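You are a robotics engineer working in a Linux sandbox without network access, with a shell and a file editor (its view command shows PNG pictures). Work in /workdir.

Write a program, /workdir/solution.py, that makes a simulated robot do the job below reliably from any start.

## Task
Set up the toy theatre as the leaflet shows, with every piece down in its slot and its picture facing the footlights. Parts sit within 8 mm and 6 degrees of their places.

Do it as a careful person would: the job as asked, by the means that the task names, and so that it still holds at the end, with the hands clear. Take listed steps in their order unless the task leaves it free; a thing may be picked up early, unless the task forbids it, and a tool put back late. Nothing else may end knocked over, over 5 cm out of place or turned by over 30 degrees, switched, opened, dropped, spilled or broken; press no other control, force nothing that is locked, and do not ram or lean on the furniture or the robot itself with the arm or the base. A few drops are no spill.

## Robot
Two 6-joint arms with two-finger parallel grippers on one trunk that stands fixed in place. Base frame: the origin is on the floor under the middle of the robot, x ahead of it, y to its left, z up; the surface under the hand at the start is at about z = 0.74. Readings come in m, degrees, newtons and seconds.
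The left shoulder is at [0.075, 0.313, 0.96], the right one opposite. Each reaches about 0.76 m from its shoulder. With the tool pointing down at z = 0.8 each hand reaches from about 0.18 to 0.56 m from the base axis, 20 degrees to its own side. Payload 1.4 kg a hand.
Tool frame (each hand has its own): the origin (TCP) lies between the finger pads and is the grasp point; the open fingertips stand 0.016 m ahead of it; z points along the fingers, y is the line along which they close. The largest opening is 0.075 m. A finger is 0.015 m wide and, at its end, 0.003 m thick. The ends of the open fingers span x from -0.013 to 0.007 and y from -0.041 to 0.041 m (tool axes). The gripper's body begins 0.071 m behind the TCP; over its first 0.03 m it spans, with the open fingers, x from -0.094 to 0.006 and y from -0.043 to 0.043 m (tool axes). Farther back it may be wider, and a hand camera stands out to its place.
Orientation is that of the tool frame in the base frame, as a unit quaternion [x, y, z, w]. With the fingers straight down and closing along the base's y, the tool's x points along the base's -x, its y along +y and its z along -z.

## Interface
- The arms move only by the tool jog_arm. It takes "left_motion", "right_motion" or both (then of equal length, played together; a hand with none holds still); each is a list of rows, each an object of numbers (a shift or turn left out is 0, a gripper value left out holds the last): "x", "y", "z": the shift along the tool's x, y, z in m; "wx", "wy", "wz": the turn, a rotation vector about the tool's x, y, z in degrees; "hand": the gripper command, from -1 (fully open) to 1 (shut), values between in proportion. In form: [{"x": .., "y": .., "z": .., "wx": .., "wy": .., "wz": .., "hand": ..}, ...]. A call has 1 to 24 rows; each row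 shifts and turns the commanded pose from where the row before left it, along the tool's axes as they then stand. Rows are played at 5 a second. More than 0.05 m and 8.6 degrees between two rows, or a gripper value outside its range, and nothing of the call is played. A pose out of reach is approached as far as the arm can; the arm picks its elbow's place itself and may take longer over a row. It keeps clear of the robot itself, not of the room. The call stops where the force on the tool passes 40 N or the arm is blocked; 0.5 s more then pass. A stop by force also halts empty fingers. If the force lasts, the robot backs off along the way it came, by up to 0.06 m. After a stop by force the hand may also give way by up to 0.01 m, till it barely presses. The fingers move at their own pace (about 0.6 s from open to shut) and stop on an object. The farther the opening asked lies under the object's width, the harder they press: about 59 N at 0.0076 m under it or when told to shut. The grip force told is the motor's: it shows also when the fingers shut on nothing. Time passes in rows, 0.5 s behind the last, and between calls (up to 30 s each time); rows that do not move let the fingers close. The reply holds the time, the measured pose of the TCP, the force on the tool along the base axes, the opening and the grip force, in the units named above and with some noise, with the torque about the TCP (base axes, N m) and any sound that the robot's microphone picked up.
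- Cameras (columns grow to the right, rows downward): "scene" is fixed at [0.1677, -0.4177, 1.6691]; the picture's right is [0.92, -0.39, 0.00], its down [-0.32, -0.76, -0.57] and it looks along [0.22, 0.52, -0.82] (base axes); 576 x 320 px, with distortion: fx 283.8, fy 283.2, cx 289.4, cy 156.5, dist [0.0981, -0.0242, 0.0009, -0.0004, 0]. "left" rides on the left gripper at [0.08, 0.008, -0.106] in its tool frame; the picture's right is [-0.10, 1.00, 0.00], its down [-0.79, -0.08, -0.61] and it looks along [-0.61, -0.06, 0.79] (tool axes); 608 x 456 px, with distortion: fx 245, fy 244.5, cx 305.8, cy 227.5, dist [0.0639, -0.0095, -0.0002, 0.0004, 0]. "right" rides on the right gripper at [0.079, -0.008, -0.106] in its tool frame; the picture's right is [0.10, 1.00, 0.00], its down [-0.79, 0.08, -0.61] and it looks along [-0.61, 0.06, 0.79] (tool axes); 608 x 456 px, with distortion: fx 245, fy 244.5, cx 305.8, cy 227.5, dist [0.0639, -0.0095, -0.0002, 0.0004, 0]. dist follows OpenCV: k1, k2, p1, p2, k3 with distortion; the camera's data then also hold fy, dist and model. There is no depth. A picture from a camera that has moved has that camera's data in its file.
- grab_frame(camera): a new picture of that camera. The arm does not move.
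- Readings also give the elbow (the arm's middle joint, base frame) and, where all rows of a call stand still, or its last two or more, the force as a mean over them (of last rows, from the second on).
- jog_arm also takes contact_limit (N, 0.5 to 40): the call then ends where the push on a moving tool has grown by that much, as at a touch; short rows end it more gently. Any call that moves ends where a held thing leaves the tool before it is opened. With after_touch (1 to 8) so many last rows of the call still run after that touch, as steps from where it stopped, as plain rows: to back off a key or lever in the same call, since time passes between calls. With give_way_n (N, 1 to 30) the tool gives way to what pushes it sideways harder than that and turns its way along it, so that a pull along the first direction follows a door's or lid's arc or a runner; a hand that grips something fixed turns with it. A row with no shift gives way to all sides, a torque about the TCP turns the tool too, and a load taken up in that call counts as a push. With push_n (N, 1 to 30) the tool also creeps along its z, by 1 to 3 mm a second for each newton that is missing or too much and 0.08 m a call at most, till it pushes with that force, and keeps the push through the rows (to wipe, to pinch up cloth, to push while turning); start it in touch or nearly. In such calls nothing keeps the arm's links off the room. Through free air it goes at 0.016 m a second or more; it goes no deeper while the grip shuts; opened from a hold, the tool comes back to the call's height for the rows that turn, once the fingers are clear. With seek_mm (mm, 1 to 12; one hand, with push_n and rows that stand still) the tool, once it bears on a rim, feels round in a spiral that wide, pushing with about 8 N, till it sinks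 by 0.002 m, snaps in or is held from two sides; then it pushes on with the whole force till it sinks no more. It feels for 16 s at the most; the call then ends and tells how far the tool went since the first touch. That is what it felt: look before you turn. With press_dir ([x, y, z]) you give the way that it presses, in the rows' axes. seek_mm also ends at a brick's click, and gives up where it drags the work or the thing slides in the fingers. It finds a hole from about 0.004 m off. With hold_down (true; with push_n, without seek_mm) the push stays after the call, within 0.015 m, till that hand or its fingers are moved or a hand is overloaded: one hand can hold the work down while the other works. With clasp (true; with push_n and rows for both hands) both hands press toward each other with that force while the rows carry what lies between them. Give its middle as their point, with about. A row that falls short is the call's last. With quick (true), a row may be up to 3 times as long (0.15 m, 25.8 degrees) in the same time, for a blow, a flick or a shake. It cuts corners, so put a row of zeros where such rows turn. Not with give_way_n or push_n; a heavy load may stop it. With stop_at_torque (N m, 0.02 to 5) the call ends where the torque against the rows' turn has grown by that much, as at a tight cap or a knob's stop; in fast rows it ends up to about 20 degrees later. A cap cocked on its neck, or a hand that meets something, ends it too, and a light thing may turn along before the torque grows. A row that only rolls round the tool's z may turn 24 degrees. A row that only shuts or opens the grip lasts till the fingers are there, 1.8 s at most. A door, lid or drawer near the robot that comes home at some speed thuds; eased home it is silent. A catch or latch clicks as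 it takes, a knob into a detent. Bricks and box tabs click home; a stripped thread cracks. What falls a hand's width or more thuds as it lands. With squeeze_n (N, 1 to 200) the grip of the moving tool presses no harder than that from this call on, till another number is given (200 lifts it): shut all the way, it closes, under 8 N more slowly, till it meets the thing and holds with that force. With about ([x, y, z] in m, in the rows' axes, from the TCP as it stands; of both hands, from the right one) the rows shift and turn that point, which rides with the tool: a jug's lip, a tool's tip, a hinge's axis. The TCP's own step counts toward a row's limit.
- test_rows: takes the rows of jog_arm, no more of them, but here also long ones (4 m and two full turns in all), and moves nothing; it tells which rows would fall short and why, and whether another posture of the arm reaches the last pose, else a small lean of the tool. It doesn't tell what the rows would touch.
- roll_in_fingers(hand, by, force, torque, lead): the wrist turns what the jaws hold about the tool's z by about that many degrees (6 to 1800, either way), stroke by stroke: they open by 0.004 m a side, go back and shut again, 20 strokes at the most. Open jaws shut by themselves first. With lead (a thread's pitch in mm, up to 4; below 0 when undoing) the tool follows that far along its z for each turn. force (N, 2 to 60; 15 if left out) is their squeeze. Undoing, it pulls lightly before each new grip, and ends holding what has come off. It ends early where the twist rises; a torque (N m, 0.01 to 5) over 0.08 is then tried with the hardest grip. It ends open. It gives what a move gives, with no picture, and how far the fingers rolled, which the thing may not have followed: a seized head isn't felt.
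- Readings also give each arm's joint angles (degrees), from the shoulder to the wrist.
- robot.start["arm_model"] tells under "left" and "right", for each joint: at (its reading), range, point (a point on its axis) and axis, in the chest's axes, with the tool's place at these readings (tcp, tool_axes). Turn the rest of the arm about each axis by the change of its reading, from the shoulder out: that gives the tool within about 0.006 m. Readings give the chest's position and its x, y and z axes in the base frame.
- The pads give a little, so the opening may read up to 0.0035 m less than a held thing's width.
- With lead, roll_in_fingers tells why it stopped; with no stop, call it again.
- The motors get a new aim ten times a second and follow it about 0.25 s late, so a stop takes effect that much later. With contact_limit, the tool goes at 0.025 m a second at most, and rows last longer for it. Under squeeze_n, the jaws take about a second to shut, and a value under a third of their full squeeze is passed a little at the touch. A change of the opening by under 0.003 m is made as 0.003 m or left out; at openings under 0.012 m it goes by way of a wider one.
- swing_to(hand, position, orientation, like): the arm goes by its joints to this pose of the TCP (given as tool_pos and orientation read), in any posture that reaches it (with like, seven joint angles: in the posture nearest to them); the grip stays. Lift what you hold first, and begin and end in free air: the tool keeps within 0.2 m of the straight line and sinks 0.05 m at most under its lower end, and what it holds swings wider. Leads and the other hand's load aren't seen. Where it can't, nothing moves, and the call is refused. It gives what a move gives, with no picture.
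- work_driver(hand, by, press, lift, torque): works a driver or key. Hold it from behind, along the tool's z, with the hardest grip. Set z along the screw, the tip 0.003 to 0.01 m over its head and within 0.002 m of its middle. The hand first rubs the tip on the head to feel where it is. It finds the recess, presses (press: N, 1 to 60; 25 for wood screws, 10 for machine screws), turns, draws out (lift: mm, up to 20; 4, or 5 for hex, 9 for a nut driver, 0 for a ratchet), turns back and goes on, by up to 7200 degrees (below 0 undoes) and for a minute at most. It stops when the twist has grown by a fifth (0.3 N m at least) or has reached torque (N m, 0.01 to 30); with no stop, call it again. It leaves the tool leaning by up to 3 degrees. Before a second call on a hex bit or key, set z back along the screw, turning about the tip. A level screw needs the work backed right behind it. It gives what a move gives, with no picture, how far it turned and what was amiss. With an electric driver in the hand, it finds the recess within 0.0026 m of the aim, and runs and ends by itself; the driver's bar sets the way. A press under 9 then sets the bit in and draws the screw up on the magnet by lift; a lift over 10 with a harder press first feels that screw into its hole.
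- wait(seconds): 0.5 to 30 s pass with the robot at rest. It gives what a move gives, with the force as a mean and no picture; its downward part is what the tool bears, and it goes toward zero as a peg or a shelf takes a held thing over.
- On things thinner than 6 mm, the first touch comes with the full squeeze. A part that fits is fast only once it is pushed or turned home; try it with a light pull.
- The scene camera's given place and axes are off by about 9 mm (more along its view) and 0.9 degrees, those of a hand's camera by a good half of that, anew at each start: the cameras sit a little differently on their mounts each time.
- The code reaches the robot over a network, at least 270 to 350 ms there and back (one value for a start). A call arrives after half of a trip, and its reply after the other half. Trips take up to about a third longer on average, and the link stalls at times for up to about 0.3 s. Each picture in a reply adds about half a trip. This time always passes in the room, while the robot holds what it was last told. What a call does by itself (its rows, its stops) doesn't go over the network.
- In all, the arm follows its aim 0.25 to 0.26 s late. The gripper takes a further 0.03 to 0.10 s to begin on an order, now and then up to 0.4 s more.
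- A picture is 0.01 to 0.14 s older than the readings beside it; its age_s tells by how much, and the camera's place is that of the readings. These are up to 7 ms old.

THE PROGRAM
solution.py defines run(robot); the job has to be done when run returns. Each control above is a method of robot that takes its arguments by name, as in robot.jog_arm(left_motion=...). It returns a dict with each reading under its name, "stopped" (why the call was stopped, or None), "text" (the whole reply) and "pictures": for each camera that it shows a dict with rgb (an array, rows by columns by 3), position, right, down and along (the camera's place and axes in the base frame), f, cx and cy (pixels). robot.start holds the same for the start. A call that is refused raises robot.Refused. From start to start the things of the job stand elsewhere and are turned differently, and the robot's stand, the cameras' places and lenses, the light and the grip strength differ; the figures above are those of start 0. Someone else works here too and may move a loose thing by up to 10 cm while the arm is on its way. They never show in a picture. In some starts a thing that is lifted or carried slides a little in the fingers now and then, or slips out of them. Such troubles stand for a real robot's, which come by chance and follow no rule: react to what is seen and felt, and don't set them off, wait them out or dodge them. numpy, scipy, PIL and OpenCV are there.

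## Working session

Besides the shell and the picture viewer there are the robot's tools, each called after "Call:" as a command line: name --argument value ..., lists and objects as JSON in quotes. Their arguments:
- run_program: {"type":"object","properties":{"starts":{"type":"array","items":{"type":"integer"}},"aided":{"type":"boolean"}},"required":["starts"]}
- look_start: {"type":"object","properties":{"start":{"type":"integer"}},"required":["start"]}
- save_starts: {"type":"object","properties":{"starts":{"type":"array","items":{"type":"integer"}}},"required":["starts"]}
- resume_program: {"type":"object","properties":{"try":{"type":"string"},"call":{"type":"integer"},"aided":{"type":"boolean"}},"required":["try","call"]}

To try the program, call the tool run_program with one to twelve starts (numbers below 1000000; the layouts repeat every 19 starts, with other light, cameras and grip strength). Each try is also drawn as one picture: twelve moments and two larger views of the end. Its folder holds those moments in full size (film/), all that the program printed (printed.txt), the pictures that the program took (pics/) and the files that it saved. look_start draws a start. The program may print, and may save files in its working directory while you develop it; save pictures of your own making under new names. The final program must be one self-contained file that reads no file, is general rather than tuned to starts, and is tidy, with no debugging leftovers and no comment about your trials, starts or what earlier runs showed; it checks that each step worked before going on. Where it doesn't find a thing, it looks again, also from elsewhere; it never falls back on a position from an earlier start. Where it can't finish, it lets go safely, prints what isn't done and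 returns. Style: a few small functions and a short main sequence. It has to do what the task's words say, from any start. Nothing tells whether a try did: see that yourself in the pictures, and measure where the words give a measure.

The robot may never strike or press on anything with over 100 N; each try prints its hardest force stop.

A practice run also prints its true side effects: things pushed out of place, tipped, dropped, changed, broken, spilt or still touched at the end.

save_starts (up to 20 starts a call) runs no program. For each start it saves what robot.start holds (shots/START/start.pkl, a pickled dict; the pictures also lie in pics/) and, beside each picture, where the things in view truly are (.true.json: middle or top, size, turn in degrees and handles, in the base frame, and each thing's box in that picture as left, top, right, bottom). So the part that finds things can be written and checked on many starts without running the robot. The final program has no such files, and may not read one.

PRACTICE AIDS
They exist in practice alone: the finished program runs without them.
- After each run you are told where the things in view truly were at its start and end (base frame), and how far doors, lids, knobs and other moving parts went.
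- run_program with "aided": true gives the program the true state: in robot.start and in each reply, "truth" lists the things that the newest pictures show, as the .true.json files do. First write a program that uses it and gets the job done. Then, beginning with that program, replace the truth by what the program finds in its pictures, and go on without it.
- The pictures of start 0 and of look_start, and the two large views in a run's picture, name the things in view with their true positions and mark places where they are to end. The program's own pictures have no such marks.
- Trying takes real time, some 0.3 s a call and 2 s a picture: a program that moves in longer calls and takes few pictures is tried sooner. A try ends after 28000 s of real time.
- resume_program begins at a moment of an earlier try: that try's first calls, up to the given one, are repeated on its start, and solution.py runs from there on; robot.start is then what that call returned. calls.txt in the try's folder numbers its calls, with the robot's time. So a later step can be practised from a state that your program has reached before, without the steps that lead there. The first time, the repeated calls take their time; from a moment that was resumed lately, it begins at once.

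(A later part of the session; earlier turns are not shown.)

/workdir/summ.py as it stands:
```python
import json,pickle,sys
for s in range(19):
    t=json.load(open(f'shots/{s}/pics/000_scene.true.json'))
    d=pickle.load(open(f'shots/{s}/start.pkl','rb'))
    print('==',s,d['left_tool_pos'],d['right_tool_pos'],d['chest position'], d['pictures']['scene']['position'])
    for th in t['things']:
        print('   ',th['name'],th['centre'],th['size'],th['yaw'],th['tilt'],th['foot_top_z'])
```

View /workdir/tmp/sc.png

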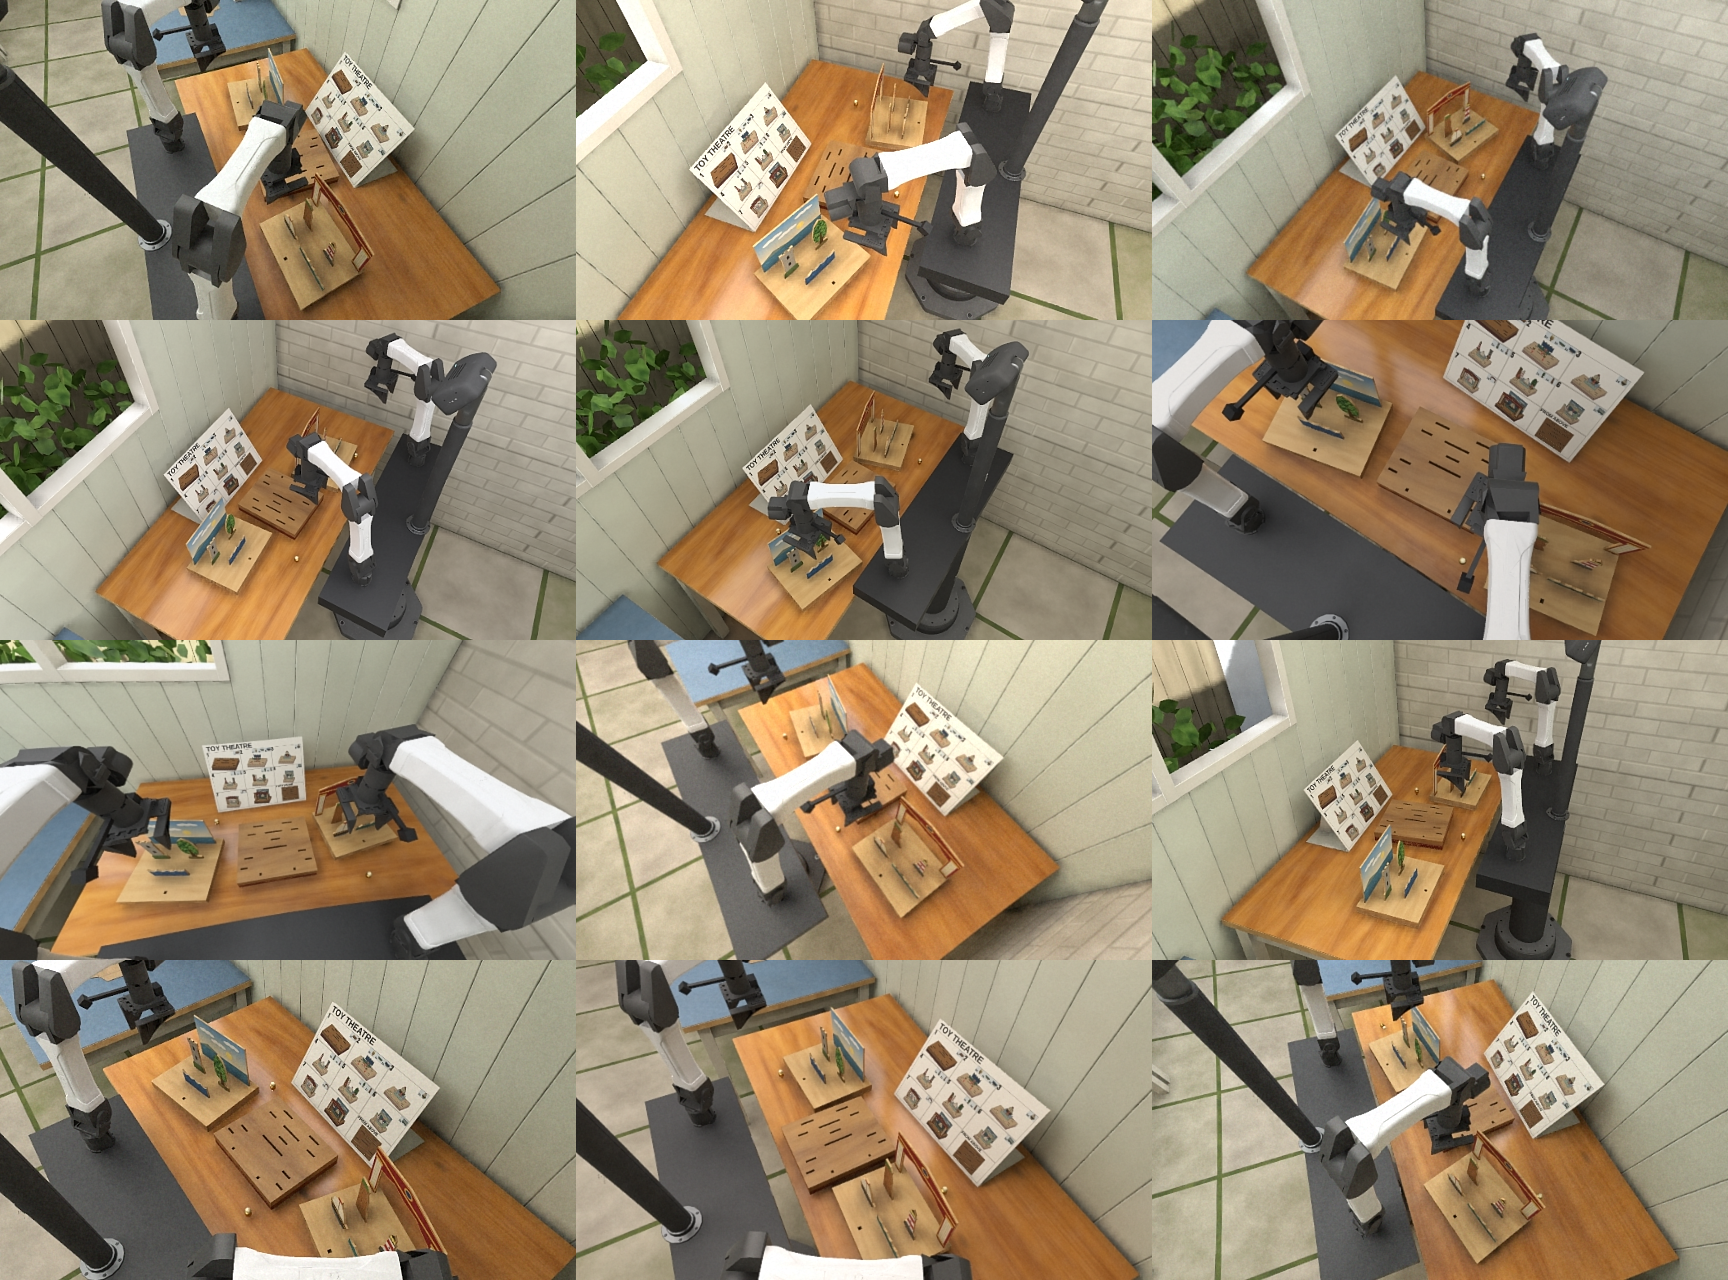

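```bash
cd /workdir; python3 summ.py | grep -E "==|stage|holder|footl"
```

```text
== 0 [0.2361, 0.4863, 1.0232] [0.2625, -0.0717, 1.0255] [-0.0, 0.0001, 0.96] [ 0.1677 -0.4177  1.6691]
    theatre stage [0.435, 0.128, 0.764] [0.28, 0.235, 0.048] 174.0 0 [0.74, 0.788]
    brass footlight [0.547, 0.3, 0.76] [0.018, 0.018, 0.04] 51.0 0 [0.74, 0.78]
    brass footlight [0.499, -0.06, 0.76] [0.018, 0.018, 0.04] -116.0 0 [0.74, 0.78]
    scenery holder [0.357, -0.18, 0.756] [0.275, 0.22, 0.032] -85.0 0 [0.74, 0.772]
    scenery holder [0.429, 0.501, 0.756] [0.275, 0.22, 0.032] -98.0 0 [0.74, 0.772]
== 1 [0.2428, 0.4856, 1.0235] [0.3068, -0.2999, 0.8845] [0.0002, 0.0001, 0.96] [0.1545 0.9369 1.8875]
    theatre stage [0.488, 0.144, 0.764] [0.28, 0.235, 0.048] -87.0 0 [0.74, 0.788]
    brass footlight [0.302, 0.157, 0.76] [0.018, 0.018, 0.04] 131.0 0 [0.74, 0.78]
    brass footlight [0.6, -0.244, 0.76] [0.018, 0.018, 0.04] -136.0 0 [0.74, 0.78]
    scenery holder [0.399, -0.199, 0.756] [0.275, 0.22, 0.032] -82.0 0 [0.74, 0.772]
    scenery holder [0.467, 0.492, 0.756] [0.275, 0.22, 0.032] -113.0 0 [0.74, 0.772]
== 2 [0.3062, 0.3002, 1.0264] [0.2053, -0.5158, 1.0263] [-0.0002, 0.0, 0.96] [-0.0772  0.8648  2.2912]
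    theatre stage [0.447, -0.047, 0.764] [0.28, 0.235, 0.048] -92.0 0 [0.74, 0.788]
    brass footlight [0.597, 0.07, 0.76] [0.018, 0.018, 0.04] 112.0 0 [0.74, 0.78]
    brass footlight [0.262, -0.196, 0.76] [0.018, 0.018, 0.04] 4.0 0 [0.74, 0.78]
    scenery holder [0.453, 0.282, 0.756] [0.275, 0.22, 0.032] -86.0 0 [0.74, 0.772]
    scenery holder [0.456, -0.382, 0.756] [0.275, 0.22, 0.032] -108.0 0 [0.74, 0.772]
== 3 [0.2967, 0.1501, 1.0268] [0.2653, -0.456, 1.0236] [0.0001, -0.0001, 0.9597] [-0.0336  0.9971  2.2957]
    theatre stage [0.496, 0.095, 0.764] [0.28, 0.235, 0.048] -4.0 0 [0.74, 0.788]
    brass footlight [0.315, 0.301, 0.76] [0.018, 0.018, 0.04] 94.0 0 [0.74, 0.78]
    brass footlight [0.318, -0.291, 0.76] [0.018, 0.018, 0.04] -179.0 0 [0.74, 0.78]
    scenery holder [0.432, -0.202, 0.756] [0.275, 0.22, 0.032] -85.0 0 [0.74, 0.772]
    scenery holder [0.558, 0.389, 0.756] [0.275, 0.22, 0.032] -88.0 0 [0.74, 0.772]
== 4 [0.2716, 0.4473, 1.0214] [0.2493, -0.4742, 1.0247] [-0.0001, -0.0002, 0.9601] [-0.2281  0.9614  2.2226]
    theatre stage [0.408, 0.058, 0.764] [0.28, 0.235, 0.048] -94.0 0 [0.74, 0.788]
    brass footlight [0.563, 0.364, 0.76] [0.018, 0.018, 0.04] -67.0 0 [0.74, 0.78]
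    brass footlight [0.267, -0.262, 0.76] [0.018, 0.018, 0.04] 16.0 0 [0.74, 0.78]
    scenery holder [0.353, 0.402, 0.756] [0.275, 0.22, 0.032] -106.0 0 [0.74, 0.772]
    scenery holder [0.462, -0.281, 0.756] [0.275, 0.22, 0.032] -74.0 0 [0.74, 0.772]
== 5 [0.3056, 0.3005, 1.0272] [0.2836, -0.1724, 1.0265] [0.0, 0.0001, 0.9601] [ 0.1587 -0.1681  1.8637]
    theatre stage [0.425, 0.0, 0.764] [0.28, 0.235, 0.048] -85.0 0 [0.74, 0.788]
    brass footlight [0.248, -0.161, 0.76] [0.018, 0.018, 0.04] 13.0 0 [0.74, 0.78]
    scenery holder [0.368, 0.334, 0.756] [0.275, 0.22, 0.032] -78.0 0 [0.74, 0.772]
    scenery holder [0.353, -0.352, 0.756] [0.275, 0.22, 0.032] -80.0 0 [0.74, 0.772]
== 6 [0.3113, 0.2976, 1.027] [0.3029, -0.2519, 1.0258] [0.0, -0.0003, 0.9598] [ 0.0398 -0.0109  1.4942]
    theatre stage [0.401, -0.002, 0.764] [0.28, 0.235, 0.048] -89.0 0 [0.74, 0.788]
    brass footlight [0.557, 0.238, 0.76] [0.018, 0.018, 0.04] 28.0 0 [0.74, 0.78]
    brass footlight [0.26, -0.327, 0.76] [0.018, 0.018, 0.04] 87.0 0 [0.74, 0.78]
    scenery holder [0.378, 0.353, 0.756] [0.275, 0.22, 0.032] -98.0 0 [0.74, 0.772]
    scenery holder [0.467, -0.339, 0.756] [0.275, 0.22, 0.032] -78.0 0 [0.74, 0.772]
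== 7 [0.3054, 0.3014, 1.0221] [0.3214, -0.2397, 1.0231] [-0.0003, 0.0002, 0.9599] [ 0.2052 -0.5572  1.7143]
    theatre stage [0.511, -0.059, 0.764] [0.28, 0.235, 0.048] -87.0 0 [0.74, 0.788]
    brass footlight [0.34, 0.319, 0.76] [0.018, 0.018, 0.04] 0.0 0 [0.74, 0.78]
    brass footlight [0.325, -0.189, 0.76] [0.018, 0.018, 0.04] 88.0 0 [0.74, 0.78]
    scenery holder [0.498, 0.283, 0.756] [0.275, 0.22, 0.032] -101.0 0 [0.74, 0.772]
    scenery holder [0.451, -0.405, 0.756] [0.275, 0.22, 0.032] -86.0 0 [0.74, 0.772]
== 8 [0.2955, 0.1535, 1.0266] [0.2831, -0.4349, 1.0279] [-0.0, 0.0, 0.9602] [-0.0905  1.4549  1.8939]
    theatre stage [0.509, 0.148, 0.764] [0.28, 0.235, 0.048] -172.0 0 [0.74, 0.788]
    brass footlight [0.294, 0.159, 0.76] [0.018, 0.018, 0.04] -9.0 0 [0.74, 0.78]
    brass footlight [0.601, -0.081, 0.76] [0.018, 0.018, 0.04] 166.0 0 [0.74, 0.78]
    scenery holder [0.415, -0.192, 0.756] [0.275, 0.22, 0.032] -90.0 0 [0.74, 0.772]
    scenery holder [0.411, 0.491, 0.756] [0.275, 0.22, 0.032] -88.0 0 [0.74, 0.772]
== 9 [0.2733, 0.4465, 1.0251] [0.2507, -0.4781, 1.025] [0.0001, 0.0, 0.9599] [ 0.1043 -0.4882  1.7229]
    theatre stage [0.444, 0.063, 0.764] [0.28, 0.235, 0.048] -88.0 0 [0.74, 0.788]
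    brass footlight [0.58, 0.268, 0.76] [0.018, 0.018, 0.04] -91.0 0 [0.74, 0.78]
    brass footlight [0.275, -0.056, 0.76] [0.018, 0.018, 0.04] 0.0 0 [0.74, 0.78]
    scenery holder [0.405, 0.402, 0.756] [0.275, 0.22, 0.032] -79.0 0 [0.74, 0.772]
    scenery holder [0.458, -0.284, 0.756] [0.275, 0.22, 0.032] -106.0 0 [0.74, 0.772]
== 10 [0.2475, 0.475, 1.0235] [0.2731, -0.4457, 1.0228] [-0.0001, 0.0, 0.9599] [ 0.185  -0.4753  1.7204]
    theatre stage [0.394, 0.112, 0.764] [0.28, 0.235, 0.048] 1.0 0 [0.74, 0.788]
    brass footlight [0.328, 0.467, 0.76] [0.018, 0.018, 0.04] -24.0 0 [0.74, 0.78]
    brass footlight [0.602, -0.17, 0.76] [0.018, 0.018, 0.04] -38.0 0 [0.74, 0.78]
    scenery holder [0.476, 0.405, 0.756] [0.275, 0.22, 0.032] -87.0 0 [0.74, 0.772]
    scenery holder [0.423, -0.168, 0.756] [0.275, 0.22, 0.032] -91.0 0 [0.74, 0.772]
== 11 [0.3066, 0.2982, 1.0256] [0.2784, -0.1833, 1.0263] [-0.0, 0.0001, 0.9601] [ 0.1992 -0.51    1.7517]
    theatre stage [0.464, -0.001, 0.764] [0.28, 0.235, 0.048] 6.0 0 [0.74, 0.788]
    brass footlight [0.282, 0.519, 0.749] [0.018, 0.018, 0.04] 24.0 91 [0.736, 0.761]
    brass footlight [0.572, -0.375, 0.76] [0.018, 0.018, 0.04] 68.0 0 [0.74, 0.78]
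    scenery holder [0.331, 0.304, 0.756] [0.275, 0.22, 0.032] -80.0 0 [0.74, 0.772]
    scenery holder [0.38, -0.324, 0.756] [0.275, 0.22, 0.032] -74.0 0 [0.74, 0.772]
== 12 [0.302, 0.1485, 1.0262] [0.2615, -0.4625, 1.0232] [-0.0, 0.0002, 0.96] [ 0.0361 -0.4399  1.6987]
    theatre stage [0.464, 0.102, 0.764] [0.28, 0.235, 0.048] -90.0 0 [0.74, 0.788]
    brass footlight [0.301, 0.169, 0.76] [0.018, 0.018, 0.04] -113.0 0 [0.74, 0.78]
    brass footlight [0.312, -0.073, 0.76] [0.018, 0.018, 0.04] -128.0 0 [0.74, 0.78]
    scenery holder [0.369, 0.432, 0.756] [0.275, 0.22, 0.032] -100.0 0 [0.74, 0.772]
    scenery holder [0.527, -0.251, 0.756] [0.275, 0.22, 0.032] -112.0 0 [0.74, 0.772]
== 13 [0.3066, 0.2986, 1.0269] [0.3172, -0.2356, 1.0263] [-0.0, 0.0, 0.96] [ 0.0251 -0.0039  1.4767]
    theatre stage [0.347, -0.036, 0.764] [0.28, 0.235, 0.048] -89.0 0 [0.74, 0.788]
    brass footlight [0.203, 0.364, 0.76] [0.018, 0.018, 0.04] 157.0 0 [0.74, 0.78]
    brass footlight [0.217, -0.355, 0.76] [0.018, 0.018, 0.04] 63.0 0 [0.74, 0.78]
    scenery holder [0.315, 0.28, 0.756] [0.275, 0.22, 0.032] -97.0 0 [0.74, 0.772]
    scenery holder [0.391, -0.37, 0.756] [0.275, 0.22, 0.032] -79.0 0 [0.74, 0.772]
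== 14 [0.2718, 0.449, 1.0235] [0.253, -0.4773, 1.0242] [-0.0001, -0.0002, 0.9602] [-0.0669  0.8739  1.8034]
    theatre stage [0.41, 0.065, 0.764] [0.28, 0.235, 0.048] 176.0 0 [0.74, 0.788]
    brass footlight [0.32, 0.291, 0.76] [0.018, 0.018, 0.04] -70.0 0 [0.74, 0.78]
    brass footlight [0.65, -0.228, 0.76] [0.018, 0.018, 0.04] 12.0 0 [0.74, 0.78]
    scenery holder [0.508, 0.391, 0.756] [0.275, 0.22, 0.032] -100.0 0 [0.74, 0.772]
    scenery holder [0.445, -0.279, 0.756] [0.275, 0.22, 0.032] -82.0 0 [0.74, 0.772]
== 15 [0.2804, 0.1824, 1.0258] [0.2567, -0.0891, 1.0266] [0.0, -0.0001, 0.9599] [-0.0808  0.8103  1.4439]
    theatre stage [0.409, 0.156, 0.764] [0.28, 0.235, 0.048] -93.0 0 [0.74, 0.788]
    brass footlight [0.235, 0.507, 0.749] [0.018, 0.018, 0.04] 108.0 91 [0.736, 0.761]
    brass footlight [0.585, 0.043, 0.76] [0.018, 0.018, 0.04] 34.0 0 [0.74, 0.78]
    scenery holder [0.37, -0.187, 0.756] [0.275, 0.22, 0.032] -103.0 0 [0.74, 0.772]
    scenery holder [0.389, 0.496, 0.756] [0.275, 0.22, 0.032] -78.0 0 [0.74, 0.772]
== 16 [0.2764, 0.4424, 1.0255] [0.285, -0.1728, 1.026] [-0.0, 0.0002, 0.9599] [0.1323 0.1651 1.8879]
    theatre stage [0.437, 0.059, 0.764] [0.28, 0.235, 0.048] -87.0 0 [0.74, 0.788]
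    brass footlight [0.336, 0.526, 0.76] [0.018, 0.018, 0.04] -162.0 0 [0.74, 0.78]
    brass footlight [0.52, -0.224, 0.76] [0.018, 0.018, 0.04] -34.0 0 [0.74, 0.78]
    scenery holder [0.386, 0.387, 0.756] [0.275, 0.22, 0.032] -75.0 0 [0.74, 0.772]
    scenery holder [0.35, -0.299, 0.756] [0.275, 0.22, 0.032] -81.0 0 [0.74, 0.772]
== 17 [0.277, 0.4412, 1.0237] [0.2441, -0.4787, 1.0235] [0.0, 0.0002, 0.9599] [ 0.1811 -0.5582  1.6933]
    theatre stage [0.475, 0.05, 0.764] [0.28, 0.235, 0.048] -90.0 0 [0.74, 0.788]
    brass footlight [0.292, 0.232, 0.76] [0.018, 0.018, 0.04] -174.0 0 [0.74, 0.78]
    brass footlight [0.324, -0.07, 0.76] [0.018, 0.018, 0.04] -168.0 0 [0.74, 0.78]
    scenery holder [0.503, 0.367, 0.756] [0.275, 0.22, 0.032] -85.0 0 [0.74, 0.772]
    scenery holder [0.48, -0.288, 0.756] [0.275, 0.22, 0.032] -109.0 0 [0.74, 0.772]
== 18 [0.298, 0.1545, 1.0261] [0.2671, -0.4547, 1.0224] [-0.0, 0.0002, 0.9599] [0.2505 0.8381 1.4758]
    theatre stage [0.381, 0.095, 0.764] [0.28, 0.235, 0.048] -89.0 0 [0.74, 0.788]
    brass footlight [0.451, 0.3, 0.76] [0.018, 0.018, 0.04] -43.0 0 [0.74, 0.78]
    brass footlight [0.257, -0.087, 0.76] [0.018, 0.018, 0.04] 58.0 0 [0.74, 0.78]
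    scenery holder [0.333, 0.432, 0.756] [0.275, 0.22, 0.032] -91.0 0 [0.74, 0.772]
    scenery holder [0.447, -0.22, 0.756] [0.275, 0.22, 0.032] -79.0 0 [0.74, 0.772]
```

Call:
look_start --start 6

```text
time_s: 0.0
left_tool_pos: [0.3113, 0.2976, 1.027]
left_orientation: [0.009, 1.0, -0.005, 0.009]
left_force: [0.3, -0.9, 0.1]
left_moment: [0.0, 0.0, 0.02]
left_finger_gap: 0.075
left_finger_force: 0.0
left_joint angles: [0.3, 5.0, 0.0, 88.4, 85.6, 89.3, -0.7]
left_elbow: [0.103, 0.3, 1.223]
right_tool_pos: [0.3029, -0.2519, 1.0258]
right_orientation: [0.0, 1.0, 0.003, -0.001]
right_force: [-0.3, -0.2, -1.0]
right_moment: [0.04, -0.01, 0.02]
right_finger_gap: 0.075
right_finger_force: 0.0
right_joint angles: [9.3, 4.8, 0.0, 89.1, 86.0, 89.6, 9.3]
right_elbow: [0.102, -0.293, 1.2231]
chest position: [0.0, -0.0003, 0.9598]
chest axes: [[1.0, 0.0004, 0.0], [-0.0004, 1.0, 0.0], [0.0, 0.0, 1.0]]
head pan, tilt: [-7.2, 48.8]
pictures: runs/002_start6/pics/000_scene.png, runs/002_start6/pics/000_right.png, runs/002_start6/pics/000_left.png
```

View /workdir/runs/002_start6/pics/000_scene.png

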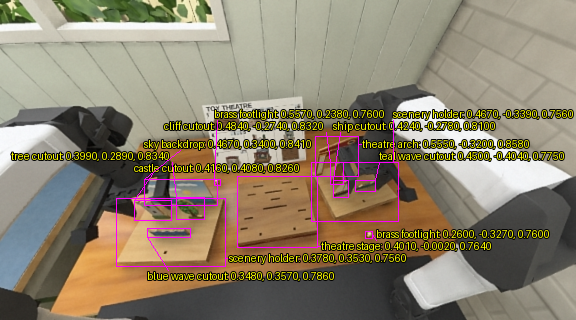

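```bash
cd /workdir; ls -R runs; python3 - <<'E'
from PIL import Image
import pickle
for s in range(19):
    d=pickle.load(open(f'shots/{s}/start.pkl','rb'))
    print(s,[k for k in d if 'head' in k],{c:(p['rgb'].shape,p['f'],[round(float(x),3) for x in p['dist']],p['model']) for c,p in d['pictures'].items()})
im=Image.open('shots/5/pics/000_scene.png').crop((280,0,500,150)).resize((1320,900),Image.BICUBIC); im.save('tmp/a.png')
E
```

```text
runs:
002_start6

runs/002_start6:
pics

runs/002_start6/pics:
000_left.json
000_left.png
000_right.json
000_right.png
000_scene.json
000_scene.png
0 [] {'scene': ((320, 576, 3), 283.8, [0.098, -0.024, 0.001, -0.0, 0.0], 'radial'), 'right': ((456, 608, 3), 245.0, [0.064, -0.009, -0.0, 0.0, 0.0], 'radial'), 'left': ((456, 608, 3), 245.0, [0.064, -0.009, -0.0, 0.0, 0.0], 'radial')}
1 [] {'scene': ((320, 576, 3), 389.1, [0.098, -0.024, 0.001, -0.0, 0.0], 'radial'), 'right': ((456, 608, 3), 245.0, [0.064, -0.009, -0.0, 0.0, 0.0], 'radial'), 'left': ((456, 608, 3), 245.0, [0.064, -0.009, -0.0, 0.0, 0.0], 'radial')}
2 [] {'scene': ((320, 576, 3), 431.9, [0.098, -0.024, 0.001, -0.0, 0.0], 'radial'), 'right': ((456, 608, 3), 245.0, [0.064, -0.009, -0.0, 0.0, 0.0], 'radial'), 'left': ((456, 608, 3), 245.0, [0.064, -0.009, -0.0, 0.0, 0.0], 'radial')}
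3 [] {'scene': ((320, 576, 3), 431.9, [0.098, -0.024, 0.001, -0.0, 0.0], 'radial'), 'right': ((456, 608, 3), 245.0, [0.064, -0.009, -0.0, 0.0, 0.0], 'radial'), 'left': ((456, 608, 3), 245.0, [0.064, -0.009, -0.0, 0.0, 0.0], 'radial')}
4 [] {'scene': ((320, 576, 3), 431.9, [0.098, -0.024, 0.001, -0.0, 0.0], 'radial'), 'right': ((456, 608, 3), 245.0, [0.064, -0.009, -0.0, 0.0, 0.0], 'radial'), 'left': ((456, 608, 3), 245.0, [0.064, -0.009, -0.0, 0.0, 0.0], 'radial')}
5 [] {'scene': ((320, 576, 3), 431.9, [0.098, -0.024, 0.001, -0.0, 0.0], 'radial'), 'right': ((456, 608, 3), 245.0, [0.064, -0.009, -0.0, 0.0, 0.0], 'radial'), 'left': ((456, 608, 3), 245.0, [0.064, -0.009, -0.0, 0.0, 0.0], 'radial')}
6 ['head pan, tilt'] {'scene': ((320, 576, 3), 193.9, [0.098, -0.024, 0.001, -0.0, 0.0], 'radial'), 'right': ((456, 608, 3), 245.0, [0.064, -0.009, -0.0, 0.0, 0.0], 'radial'), 'left': ((456, 608, 3), 245.0, [0.064, -0.009, -0.0, 0.0, 0.0], 'radial')}
7 [] {'scene': ((320, 576, 3), 267.1, [0.098, -0.024, 0.001, -0.0, 0.0], 'radial'), 'right': ((456, 608, 3), 245.0, [0.064, -0.009, -0.0, 0.0, 0.0], 'radial'), 'left': ((456, 608, 3), 245.0, [0.064, -0.009, -0.0, 0.0, 0.0], 'radial')}
8 [] {'scene': ((320, 576, 3), 431.9, [0.098, -0.024, 0.001, -0.0, 0.0], 'radial'), 'right': ((456, 608, 3), 245.0, [0.064, -0.009, -0.0, 0.0, 0.0], 'radial'), 'left': ((456, 608, 3), 245.0, [0.064, -0.009, -0.0, 0.0, 0.0], 'radial')}
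9 [] {'scene': ((320, 576, 3), 406.0, [0.098, -0.024, 0.001, -0.0, 0.0], 'radial'), 'right': ((456, 608, 3), 245.0, [0.064, -0.009, -0.0, 0.0, 0.0], 'radial'), 'left': ((456, 608, 3), 245.0, [0.064, -0.009, -0.0, 0.0, 0.0], 'radial')}
10 [] {'scene': ((320, 576, 3), 369.2, [0.098, -0.024, 0.001, -0.0, 0.0], 'radial'), 'right': ((456, 608, 3), 245.0, [0.064, -0.009, -0.0, 0.0, 0.0], 'radial'), 'left': ((456, 608, 3), 245.0, [0.064, -0.009, -0.0, 0.0, 0.0], 'radial')}
11 [] {'scene': ((320, 576, 3), 305.8, [0.098, -0.024, 0.001, -0.0, 0.0], 'radial'), 'right': ((456, 608, 3), 245.0, [0.064, -0.009, -0.0, 0.0, 0.0], 'radial'), 'left': ((456, 608, 3), 245.0, [0.064, -0.009, -0.0, 0.0, 0.0], 'radial')}
12 [] {'scene': ((320, 576, 3), 351.3, [0.098, -0.024, 0.001, -0.0, 0.0], 'radial'), 'right': ((456, 608, 3), 245.0, [0.064, -0.009, -0.0, 0.0, 0.0], 'radial'), 'left': ((456, 608, 3), 245.0, [0.064, -0.009, -0.0, 0.0, 0.0], 'radial')}
13 ['head pan, tilt'] {'scene': ((320, 576, 3), 245.0, [0.098, -0.024, 0.001, -0.0, 0.0], 'radial'), 'right': ((456, 608, 3), 245.0, [0.064, -0.009, -0.0, 0.0, 0.0], 'radial'), 'left': ((456, 608, 3), 245.0, [0.064, -0.009, -0.0, 0.0, 0.0], 'radial')}
14 [] {'scene': ((320, 576, 3), 431.9, [0.098, -0.024, 0.001, -0.0, 0.0], 'radial'), 'right': ((456, 608, 3), 245.0, [0.064, -0.009, -0.0, 0.0, 0.0], 'radial'), 'left': ((456, 608, 3), 245.0, [0.064, -0.009, -0.0, 0.0, 0.0], 'radial')}
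15 [] {'scene': ((320, 576, 3), 371.2, [0.098, -0.024, 0.001, -0.0, 0.0], 'radial'), 'right': ((456, 608, 3), 245.0, [0.064, -0.009, -0.0, 0.0, 0.0], 'radial'), 'left': ((456, 608, 3), 245.0, [0.064, -0.009, -0.0, 0.0, 0.0], 'radial')}
16 [] {'scene': ((320, 576, 3), 431.9, [0.098, -0.024, 0.001, -0.0, 0.0], 'radial'), 'right': ((456, 608, 3), 245.0, [0.064, -0.009, -0.0, 0.0, 0.0], 'radial'), 'left': ((456, 608, 3), 245.0, [0.064, -0.009, -0.0, 0.0, 0.0], 'radial')}
17 [] {'scene': ((320, 576, 3), 274.6, [0.098, -0.024, 0.001, -0.0, 0.0], 'radial'), 'right': ((456, 608, 3), 245.0, [0.064, -0.009, -0.0, 0.0, 0.0], 'radial'), 'left': ((456, 608, 3), 245.0, [0.064, -0.009, -0.0, 0.0, 0.0], 'radial')}
18 [] {'scene': ((320, 576, 3), 296.7, [0.098, -0.024, 0.001, -0.0, 0.0], 'radial'), 'right': ((456, 608, 3), 245.0, [0.064, -0.009, -0.0, 0.0, 0.0], 'radial'), 'left': ((456, 608, 3), 245.0, [0.064, -0.009, -0.0, 0.0, 0.0], 'radial')}
```

View /workdir/tmp/a.png

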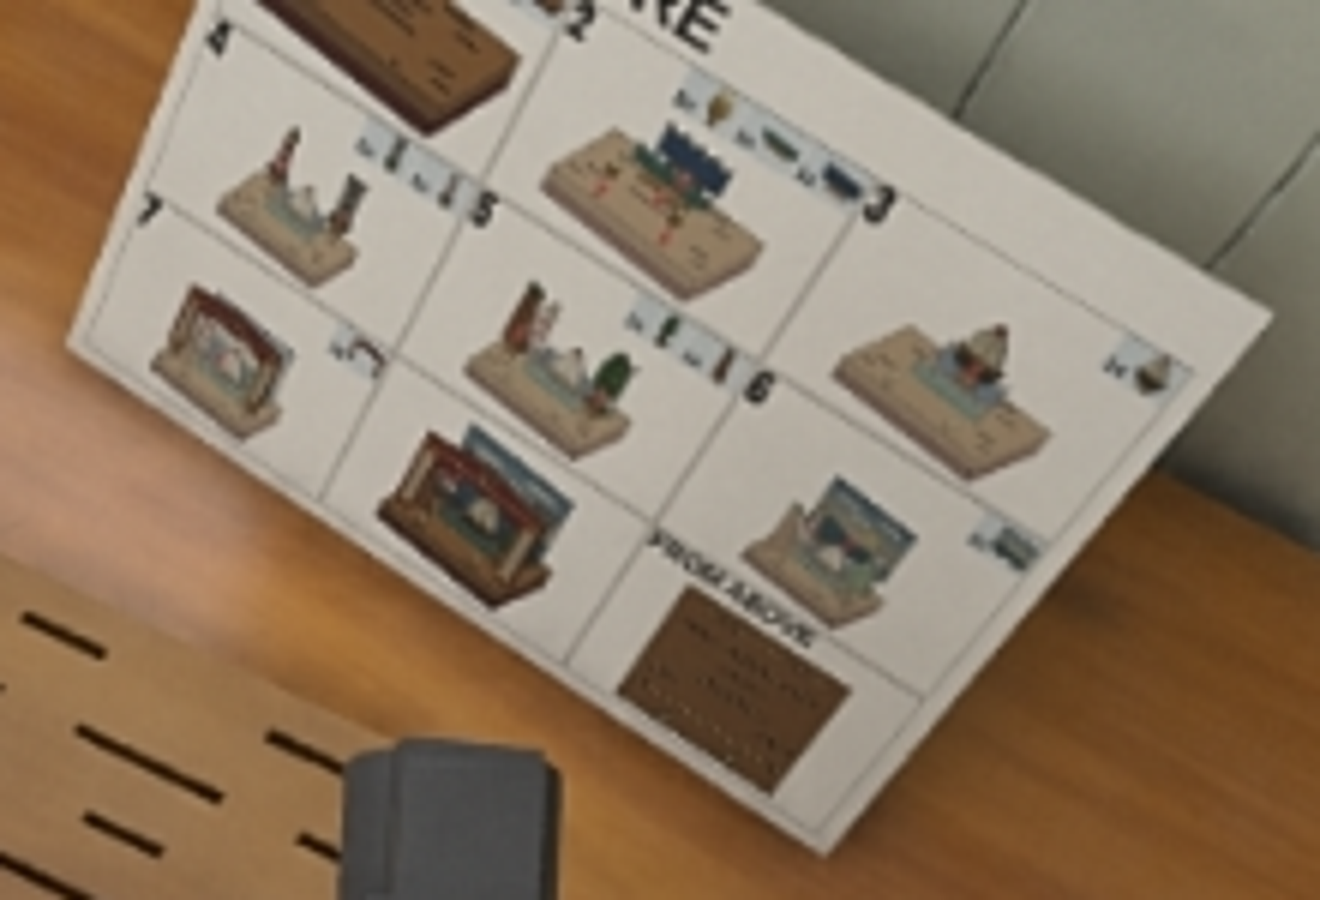

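```bash
cd /workdir; cat > camlib.py <<'E'
import numpy as np, cv2, json, pickle
from PIL import Image
def load_pic(path):
    d=json.load(open(path.replace('.png','.json')))
    d={k:(np.array(v) if isinstance(v,list) else v) for k,v in d.items()}
    d['rgb']=np.array(Image.open(path).convert('RGB'))
    return d
def K(p): return np.array([[p['f'],0,p['cx']],[0,p['fy'],p['cy']],[0,0,1.]])
def camT(p):
    T=np.eye(4); R=np.c_[p['right'],p['down'],p['along']]
    u,s,v=np.linalg.svd(R); T[:3,:3]=u@v; T[:3,3]=p['position']; return T
def rays(p,uv,T=None):
    T=camT(p) if T is None else T
    n=cv2.undistortPoints(np.array(uv,float).reshape(-1,1,2),K(p),np.array(p['dist'],float)).reshape(-1,2)
    return np.c_[n,np.ones(len(n))]@T[:3,:3].T
def onplane(p,uv,z,T=None):
    T=camT(p) if T is None else T
    r=rays(p,uv,T); t=(z-T[2,3])/r[:,2]; return T[:3,3]+r*t[:,None]
def proj(p,X,T=None):
    T=camT(p) if T is None else T
    c=(np.array(X,float).reshape(-1,3)-T[:3,3])@T[:3,:3]
    x,y=c[:,0]/c[:,2],c[:,1]/c[:,2]; r2=x*x+y*y; k1,k2,p1,p2,k3=p['dist']
    g=1+k1*r2+k2*r2*r2
    return np.c_[p['f']*(x*g+2*p1*x*y+p2*(r2+2*x*x))+p['cx'],p['fy']*(y*g+p1*(r2+2*y*y)+2*p2*x*y)+p['cy']]
E
python3 - <<'E'
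from camlib import *
p=load_pic('shots/9/pics/000_scene.png')
Image.fromarray(p['rgb']).resize((1728,960),Image.BICUBIC).save('tmp/a.png')
p=load_pic('shots/5/pics/000_scene.png')
print(onplane(p,[[280+70/6,345/6],[280+825/6,855/6]],0.74))
E
```

```text
[[ 0.67532303  0.15122229  0.74      ]
 [ 0.64062489 -0.27279271  0.74      ]]
```

View /workdir/tmp/a.png

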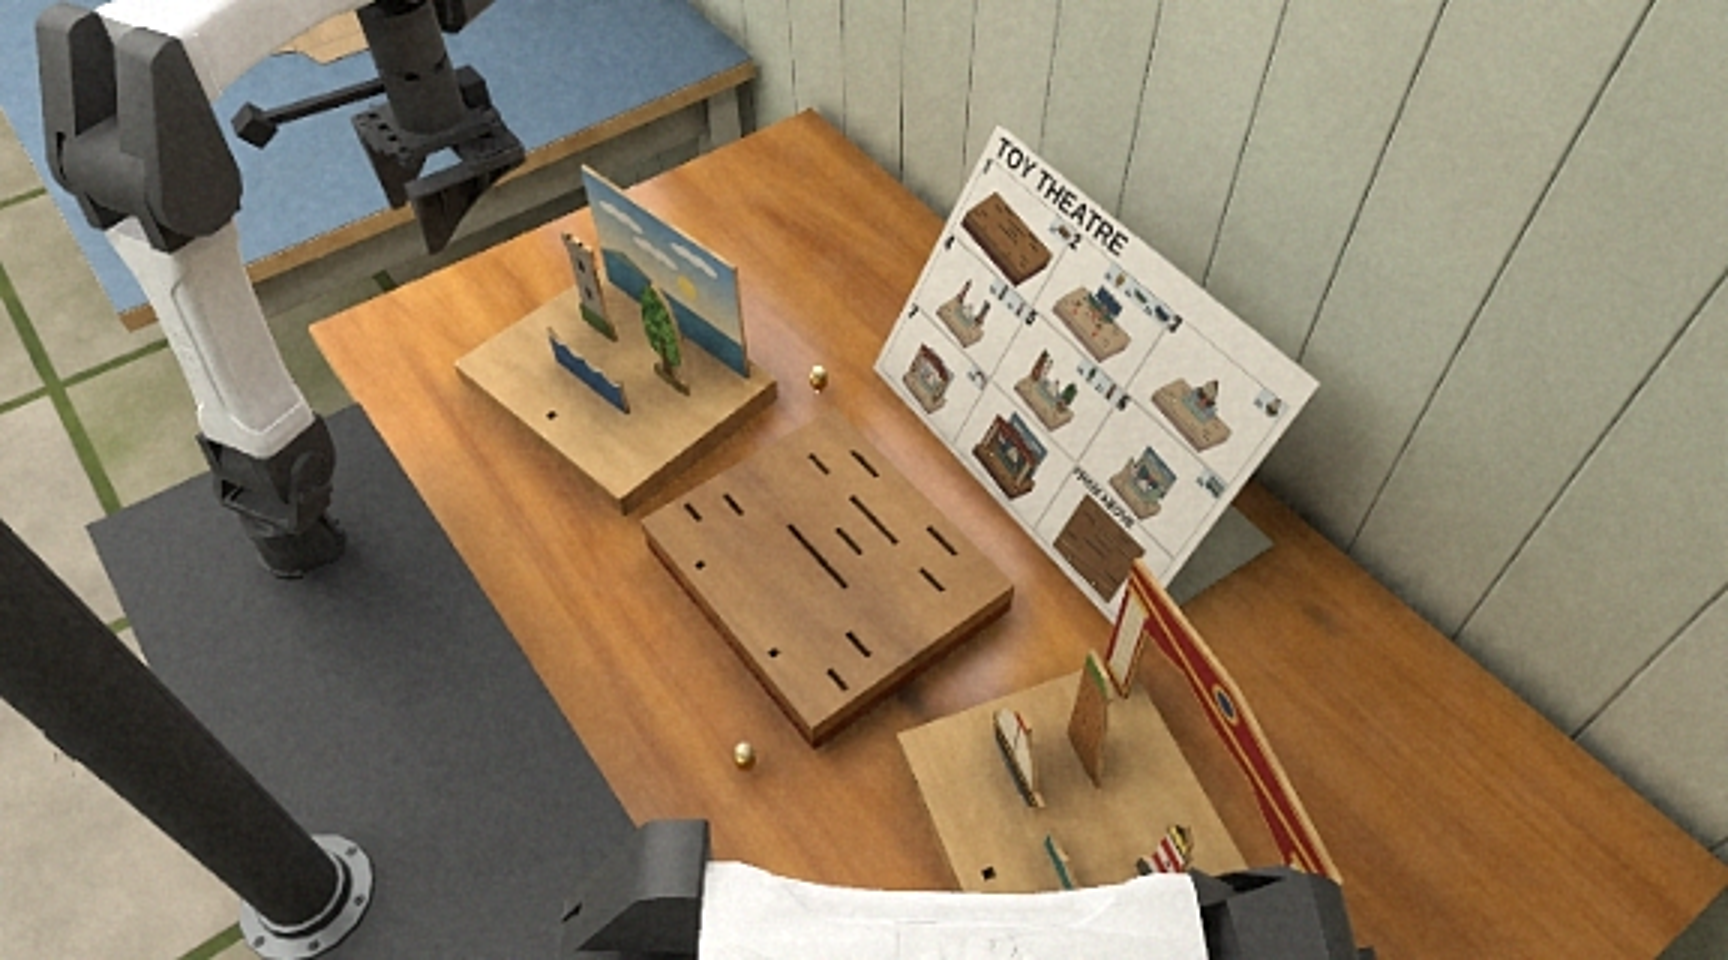

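```bash
cd /workdir; cat > base.py <<'E'
import numpy as np, cv2, pickle, time
from scipy.spatial.transform import Rotation as Rot

def pose_of(r, side):
    T=np.eye(4); T[:3,:3]=Rot.from_quat(r[side+'_orientation']).as_matrix(); T[:3,3]=r[side+'_tool_pos']; return T
def down(pos, yaw=0., tilt=0.):
    T=np.eye(4); T[:3,3]=pos
    T[:3,:3]=Rot.from_euler('ZY',[yaw,180-tilt],degrees=True).as_matrix(); return T
def rows_between(A,B,step=0.04,turn=7.5):
    d=B[:3,3]-A[:3,3]; w=Rot.from_matrix(A[:3,:3].T@B[:3,:3]).as_rotvec()
    n=max(1,int(np.ceil(max(np.linalg.norm(d)/step,np.degrees(np.linalg.norm(w))/turn))))
    out=[]
    for i in range(n):
        R=A[:3,:3]@Rot.from_rotvec(w*i/n).as_matrix()
        s=R.T@d/n; t=np.degrees(w)/n
        out.append(dict(zip(['x','y','z','wx','wy','wz'],map(float,[*s,*t]))))
    return out
def show(r,side,T=None):
    P=pose_of(r,side)
    e='' if T is None else f' err {np.round((P[:3,3]-T[:3,3])*1000,1)} {np.round(np.degrees(Rot.from_matrix(P[:3,:3]@T[:3,:3].T).as_rotvec()),2)}'
    print(r['time_s'],side,r[side+'_tool_pos'],r[side+'_joint angles'],r[side+'_force'],r[side+'_finger_gap'],r['stopped'],list(r['pictures']),e)
E
cat base.py > solution.py; cat >> solution.py <<'E'
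def run(robot):
    print([m for m in dir(robot) if not m.startswith('_')])
    log=[]
    cmd={s:pose_of(robot.start,s) for s in ('left','right')}
    def go(s,T,**kw):
        rows=rows_between(cmd[s],T)
        for i in range(0,len(rows),24):
            r=robot.jog_arm(**{s+'_motion':rows[i:i+24]},**kw)
        cmd[s]=T; show(r,s,T); log.append(r); return r
    r=go('left',down([0.40,0.10,1.08],0,0)); print(r['text']); print(r.keys())
    r=robot.grab_frame(camera='left'); print(r['text'], r.keys()); log.append(r)
    go('left',down([0.50,0.10,1.08],0,45))
    go('left',down([0.60,0.10,1.06],0,50))
    go('left',down([0.60,0.0,1.04],0,55))
    go('left',down([0.62,-0.1,1.0],0,45))
    go('left',down([0.62,0.0,0.96],0,35))
    go('left',down([0.62,0.12,0.96],0,35))
    go('left',down([0.55,0.07,0.95],0,25))
    go('left',down([0.53,0.07,0.88],0,25))
    go('left',down([0.45,0.07,0.88],0,25))
    go('left',down([0.40,0.07,1.0],0,25))
    go('left',down([0.35,0.4,1.0],0,40))
    go('left',down([0.32,0.4,0.9],0,50))
    go('right',down([0.35,-0.25,1.02],0,40))
    go('right',down([0.35,-0.25,0.92],0,50))
    print(robot.test_rows(left_motion=[dict(z=0.01)]))
    pickle.dump(log,open('log.pkl','wb'))
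E
```

```text
(no output)
```

Call:
run_program --starts '[9]' --aided true

```text
start 9: the program ran to its end; ended at 25 s after 17 calls; force stops 0; side effects: none; picture: runs/003_start9/film.png
truly, at the start (base frame, m): theatre stage middle [0.444, 0.063, 0.764], turned -88.0 degrees; blue wave cutout middle [0.375, 0.396, 0.786], turned -79.0 degrees; ship cutout middle [0.448, -0.209, 0.81], turned -106.0 degrees; teal wave cutout middle [0.413, -0.333, 0.775], turned -106.0 degrees; lighthouse cutout middle [0.47, -0.35, 0.829], turned -106.0 degrees; castle cutout middle [0.423, 0.467, 0.826], turned -79.0 degrees; tree cutout middle [0.445, 0.349, 0.834], turned -79.0 degrees; cliff cutout middle [0.503, -0.235, 0.832], turned -106.0 degrees; sky backdrop middle [0.493, 0.419, 0.841], turned -79.0 degrees; theatre arch middle [0.544, -0.309, 0.858], turned -106.0 degrees; brass footlight middle [0.58, 0.268, 0.76], turned -91.0 degrees; brass footlight middle [0.275, -0.056, 0.76], turned 0.0 degrees; scenery holder middle [0.405, 0.402, 0.756], turned -79.0 degrees; scenery holder middle [0.458, -0.284, 0.756], turned -106.0 degrees
truly, at the end (base frame, m): theatre stage middle [0.444, 0.063, 0.764], turned -88.0 degrees; blue wave cutout middle [0.377, 0.461, 0.786], turned -62.0 degrees; ship cutout middle [0.448, -0.209, 0.81], turned -106.0 degrees; teal wave cutout middle [0.413, -0.333, 0.775], turned -106.0 degrees; lighthouse cutout middle [0.47, -0.35, 0.829], turned -106.0 degrees; castle cutout middle [0.402, 0.542, 0.826], turned -62.0 degrees; tree cutout middle [0.458, 0.437, 0.834], turned -62.0 degrees; cliff cutout middle [0.503, -0.235, 0.832], turned -106.0 degrees; sky backdrop middle [0.483, 0.519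, 0.841], turned -62.0 degrees; theatre arch middle [0.544, -0.309, 0.858], turned -106.0 degrees; brass footlight middle [0.58, 0.268, 0.76], turned -91.0 degrees; brass footlight middle [0.275, -0.056, 0.76], turned 0.0 degrees; scenery holder middle [0.458, -0.284, 0.756], turned -106.0 degrees; scenery holder middle [0.404, 0.476, 0.756], turned -62.0 degrees
749 None []  err [-100.1  280.   -41.1] [1.08 0.1  0.12]
22.9 right [0.3513, -0.2504, 1.0208] [12.5, -20.7, 0.0, 118.3, 43.3, 97.6, 9.7] [2.3, 0.1, 2.0] 0.0749 None []  err [ 1.3 -0.4  0.8] [0.28 0.23 0.23]
24.3 right [0.3514, -0.2501, 0.9228] [14.3, -26.0, 0.0, 149.8, 6.8, 100.7, 9.7] [0.1, -0.8, 2.3] 0.0749 None []  err [ 1.4 -0.1  2.8] [ 0.51 -0.31 -0.01]
{'stopped': None, 'text': 'every row is in reach', 'every row is in reach': '', 'truth': [{'name': 'theatre stage', 'centre': [0.444, 0.063, 0.764], 'size': [0.28, 0.235, 0.048], 'yaw': -88.0, 'tilt': 0, 'foot_top_z': [0.74, 0.788]}, {'name': 'blue wave cutout', 'centre': [0.377, 0.461, 0.786], 'size': [0.116, 0.005, 0.072], 'yaw': -62.0, 'tilt': 0, 'foot_top_z': [0.75, 0.822]}, {'name': 'ship cutout', 'centre': [0.448, -0.209, 0.81], 'size': [0.09, 0.005, 0.12], 'yaw': -106.0, 'tilt': 0, 'foot_top_z': [0.75, 0.87]}, {'name': 'teal wave cutout', 'centre': [0.413, -0.333, 0.775], 'size': [0.132, 0.005, 0.051], 'yaw': -106.0, 'tilt': 0, 'foot_top_z': [0.75, 0.801]}, {'name': 'lighthouse cutout', 'centre': [0.47, -0.35, 0.829], 'size': [0.054, 0.005, 0.158], 'yaw': -106.0, 'tilt': 0, 'foot_top_z': [0.75, 0.908]}, {'name': 'castle cutout', 'centre': [0.402, 0.542, 0.826], 'size': [0.054, 0.005, 0.152], 'yaw': -62.0, 'tilt': 0, 'foot_top_z': [0.75, 0.902]}, {'name': 'tree cutout', 'centre': [0.458, 0.437, 0.834], 'size': [0.056, 0.005, 0.168], 'yaw': -62.0, 'tilt':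 0, 'foot_top_z': [0.75, 0.918]}, {'name': 'cliff cutout', 'centre': [0.503, -0.235, 0.832], 'size': [0.054, 0.005, 0.164], 'yaw': -106.0, 'tilt': 0, 'foot_top_z': [0.75, 0.914]}, {'name': 'sky backdrop', 'centre': [0.483, 0.519, 0.841], 'size': [0.23, 0.005, 0.182], 'yaw': -62.0, 'tilt': 0, 'foot_top_z': [0.75, 0.932]}, {'name': 'theatre arch', 'centre': [0.544, -0.309, 0.858], 'size': [0.27, 0.005, 0.216], 'yaw': -106.0, 'tilt': 0, 'foot_top_z': [0.75, 0.966]}, {'name': 'brass footlight', 'centre': [0.58, 0.268, 0.76], 'size': [0.018, 0.018, 0.04], 'yaw': -91.0, 'tilt': 0, 'foot_top_z': [0.74, 0.78]}, {'name': 'brass footlight', 'centre': [0.275, -0.056, 0.76], 'size': [0.018, 0.018, 0.04], 'yaw': 0.0, 'tilt': 0, 'foot_top_z': [0.74, 0.78]}, {'name': 'scenery holder', 'centre': [0.458, -0.284, 0.756], 'size': [0.275, 0.22, 0.032], 'yaw': -106.0, 'tilt': 0, 'foot_top_z': [0.74, 0.772]}, {'name': 'scenery holder', 'centre': [0.404, 0.476, 0.756], 'size': [0.275, 0.22, 0.032], 'yaw': -62.0, 'tilt': 0, 'foot_top_z': [0.74, 0.772]}], 'pictures': {}}
```

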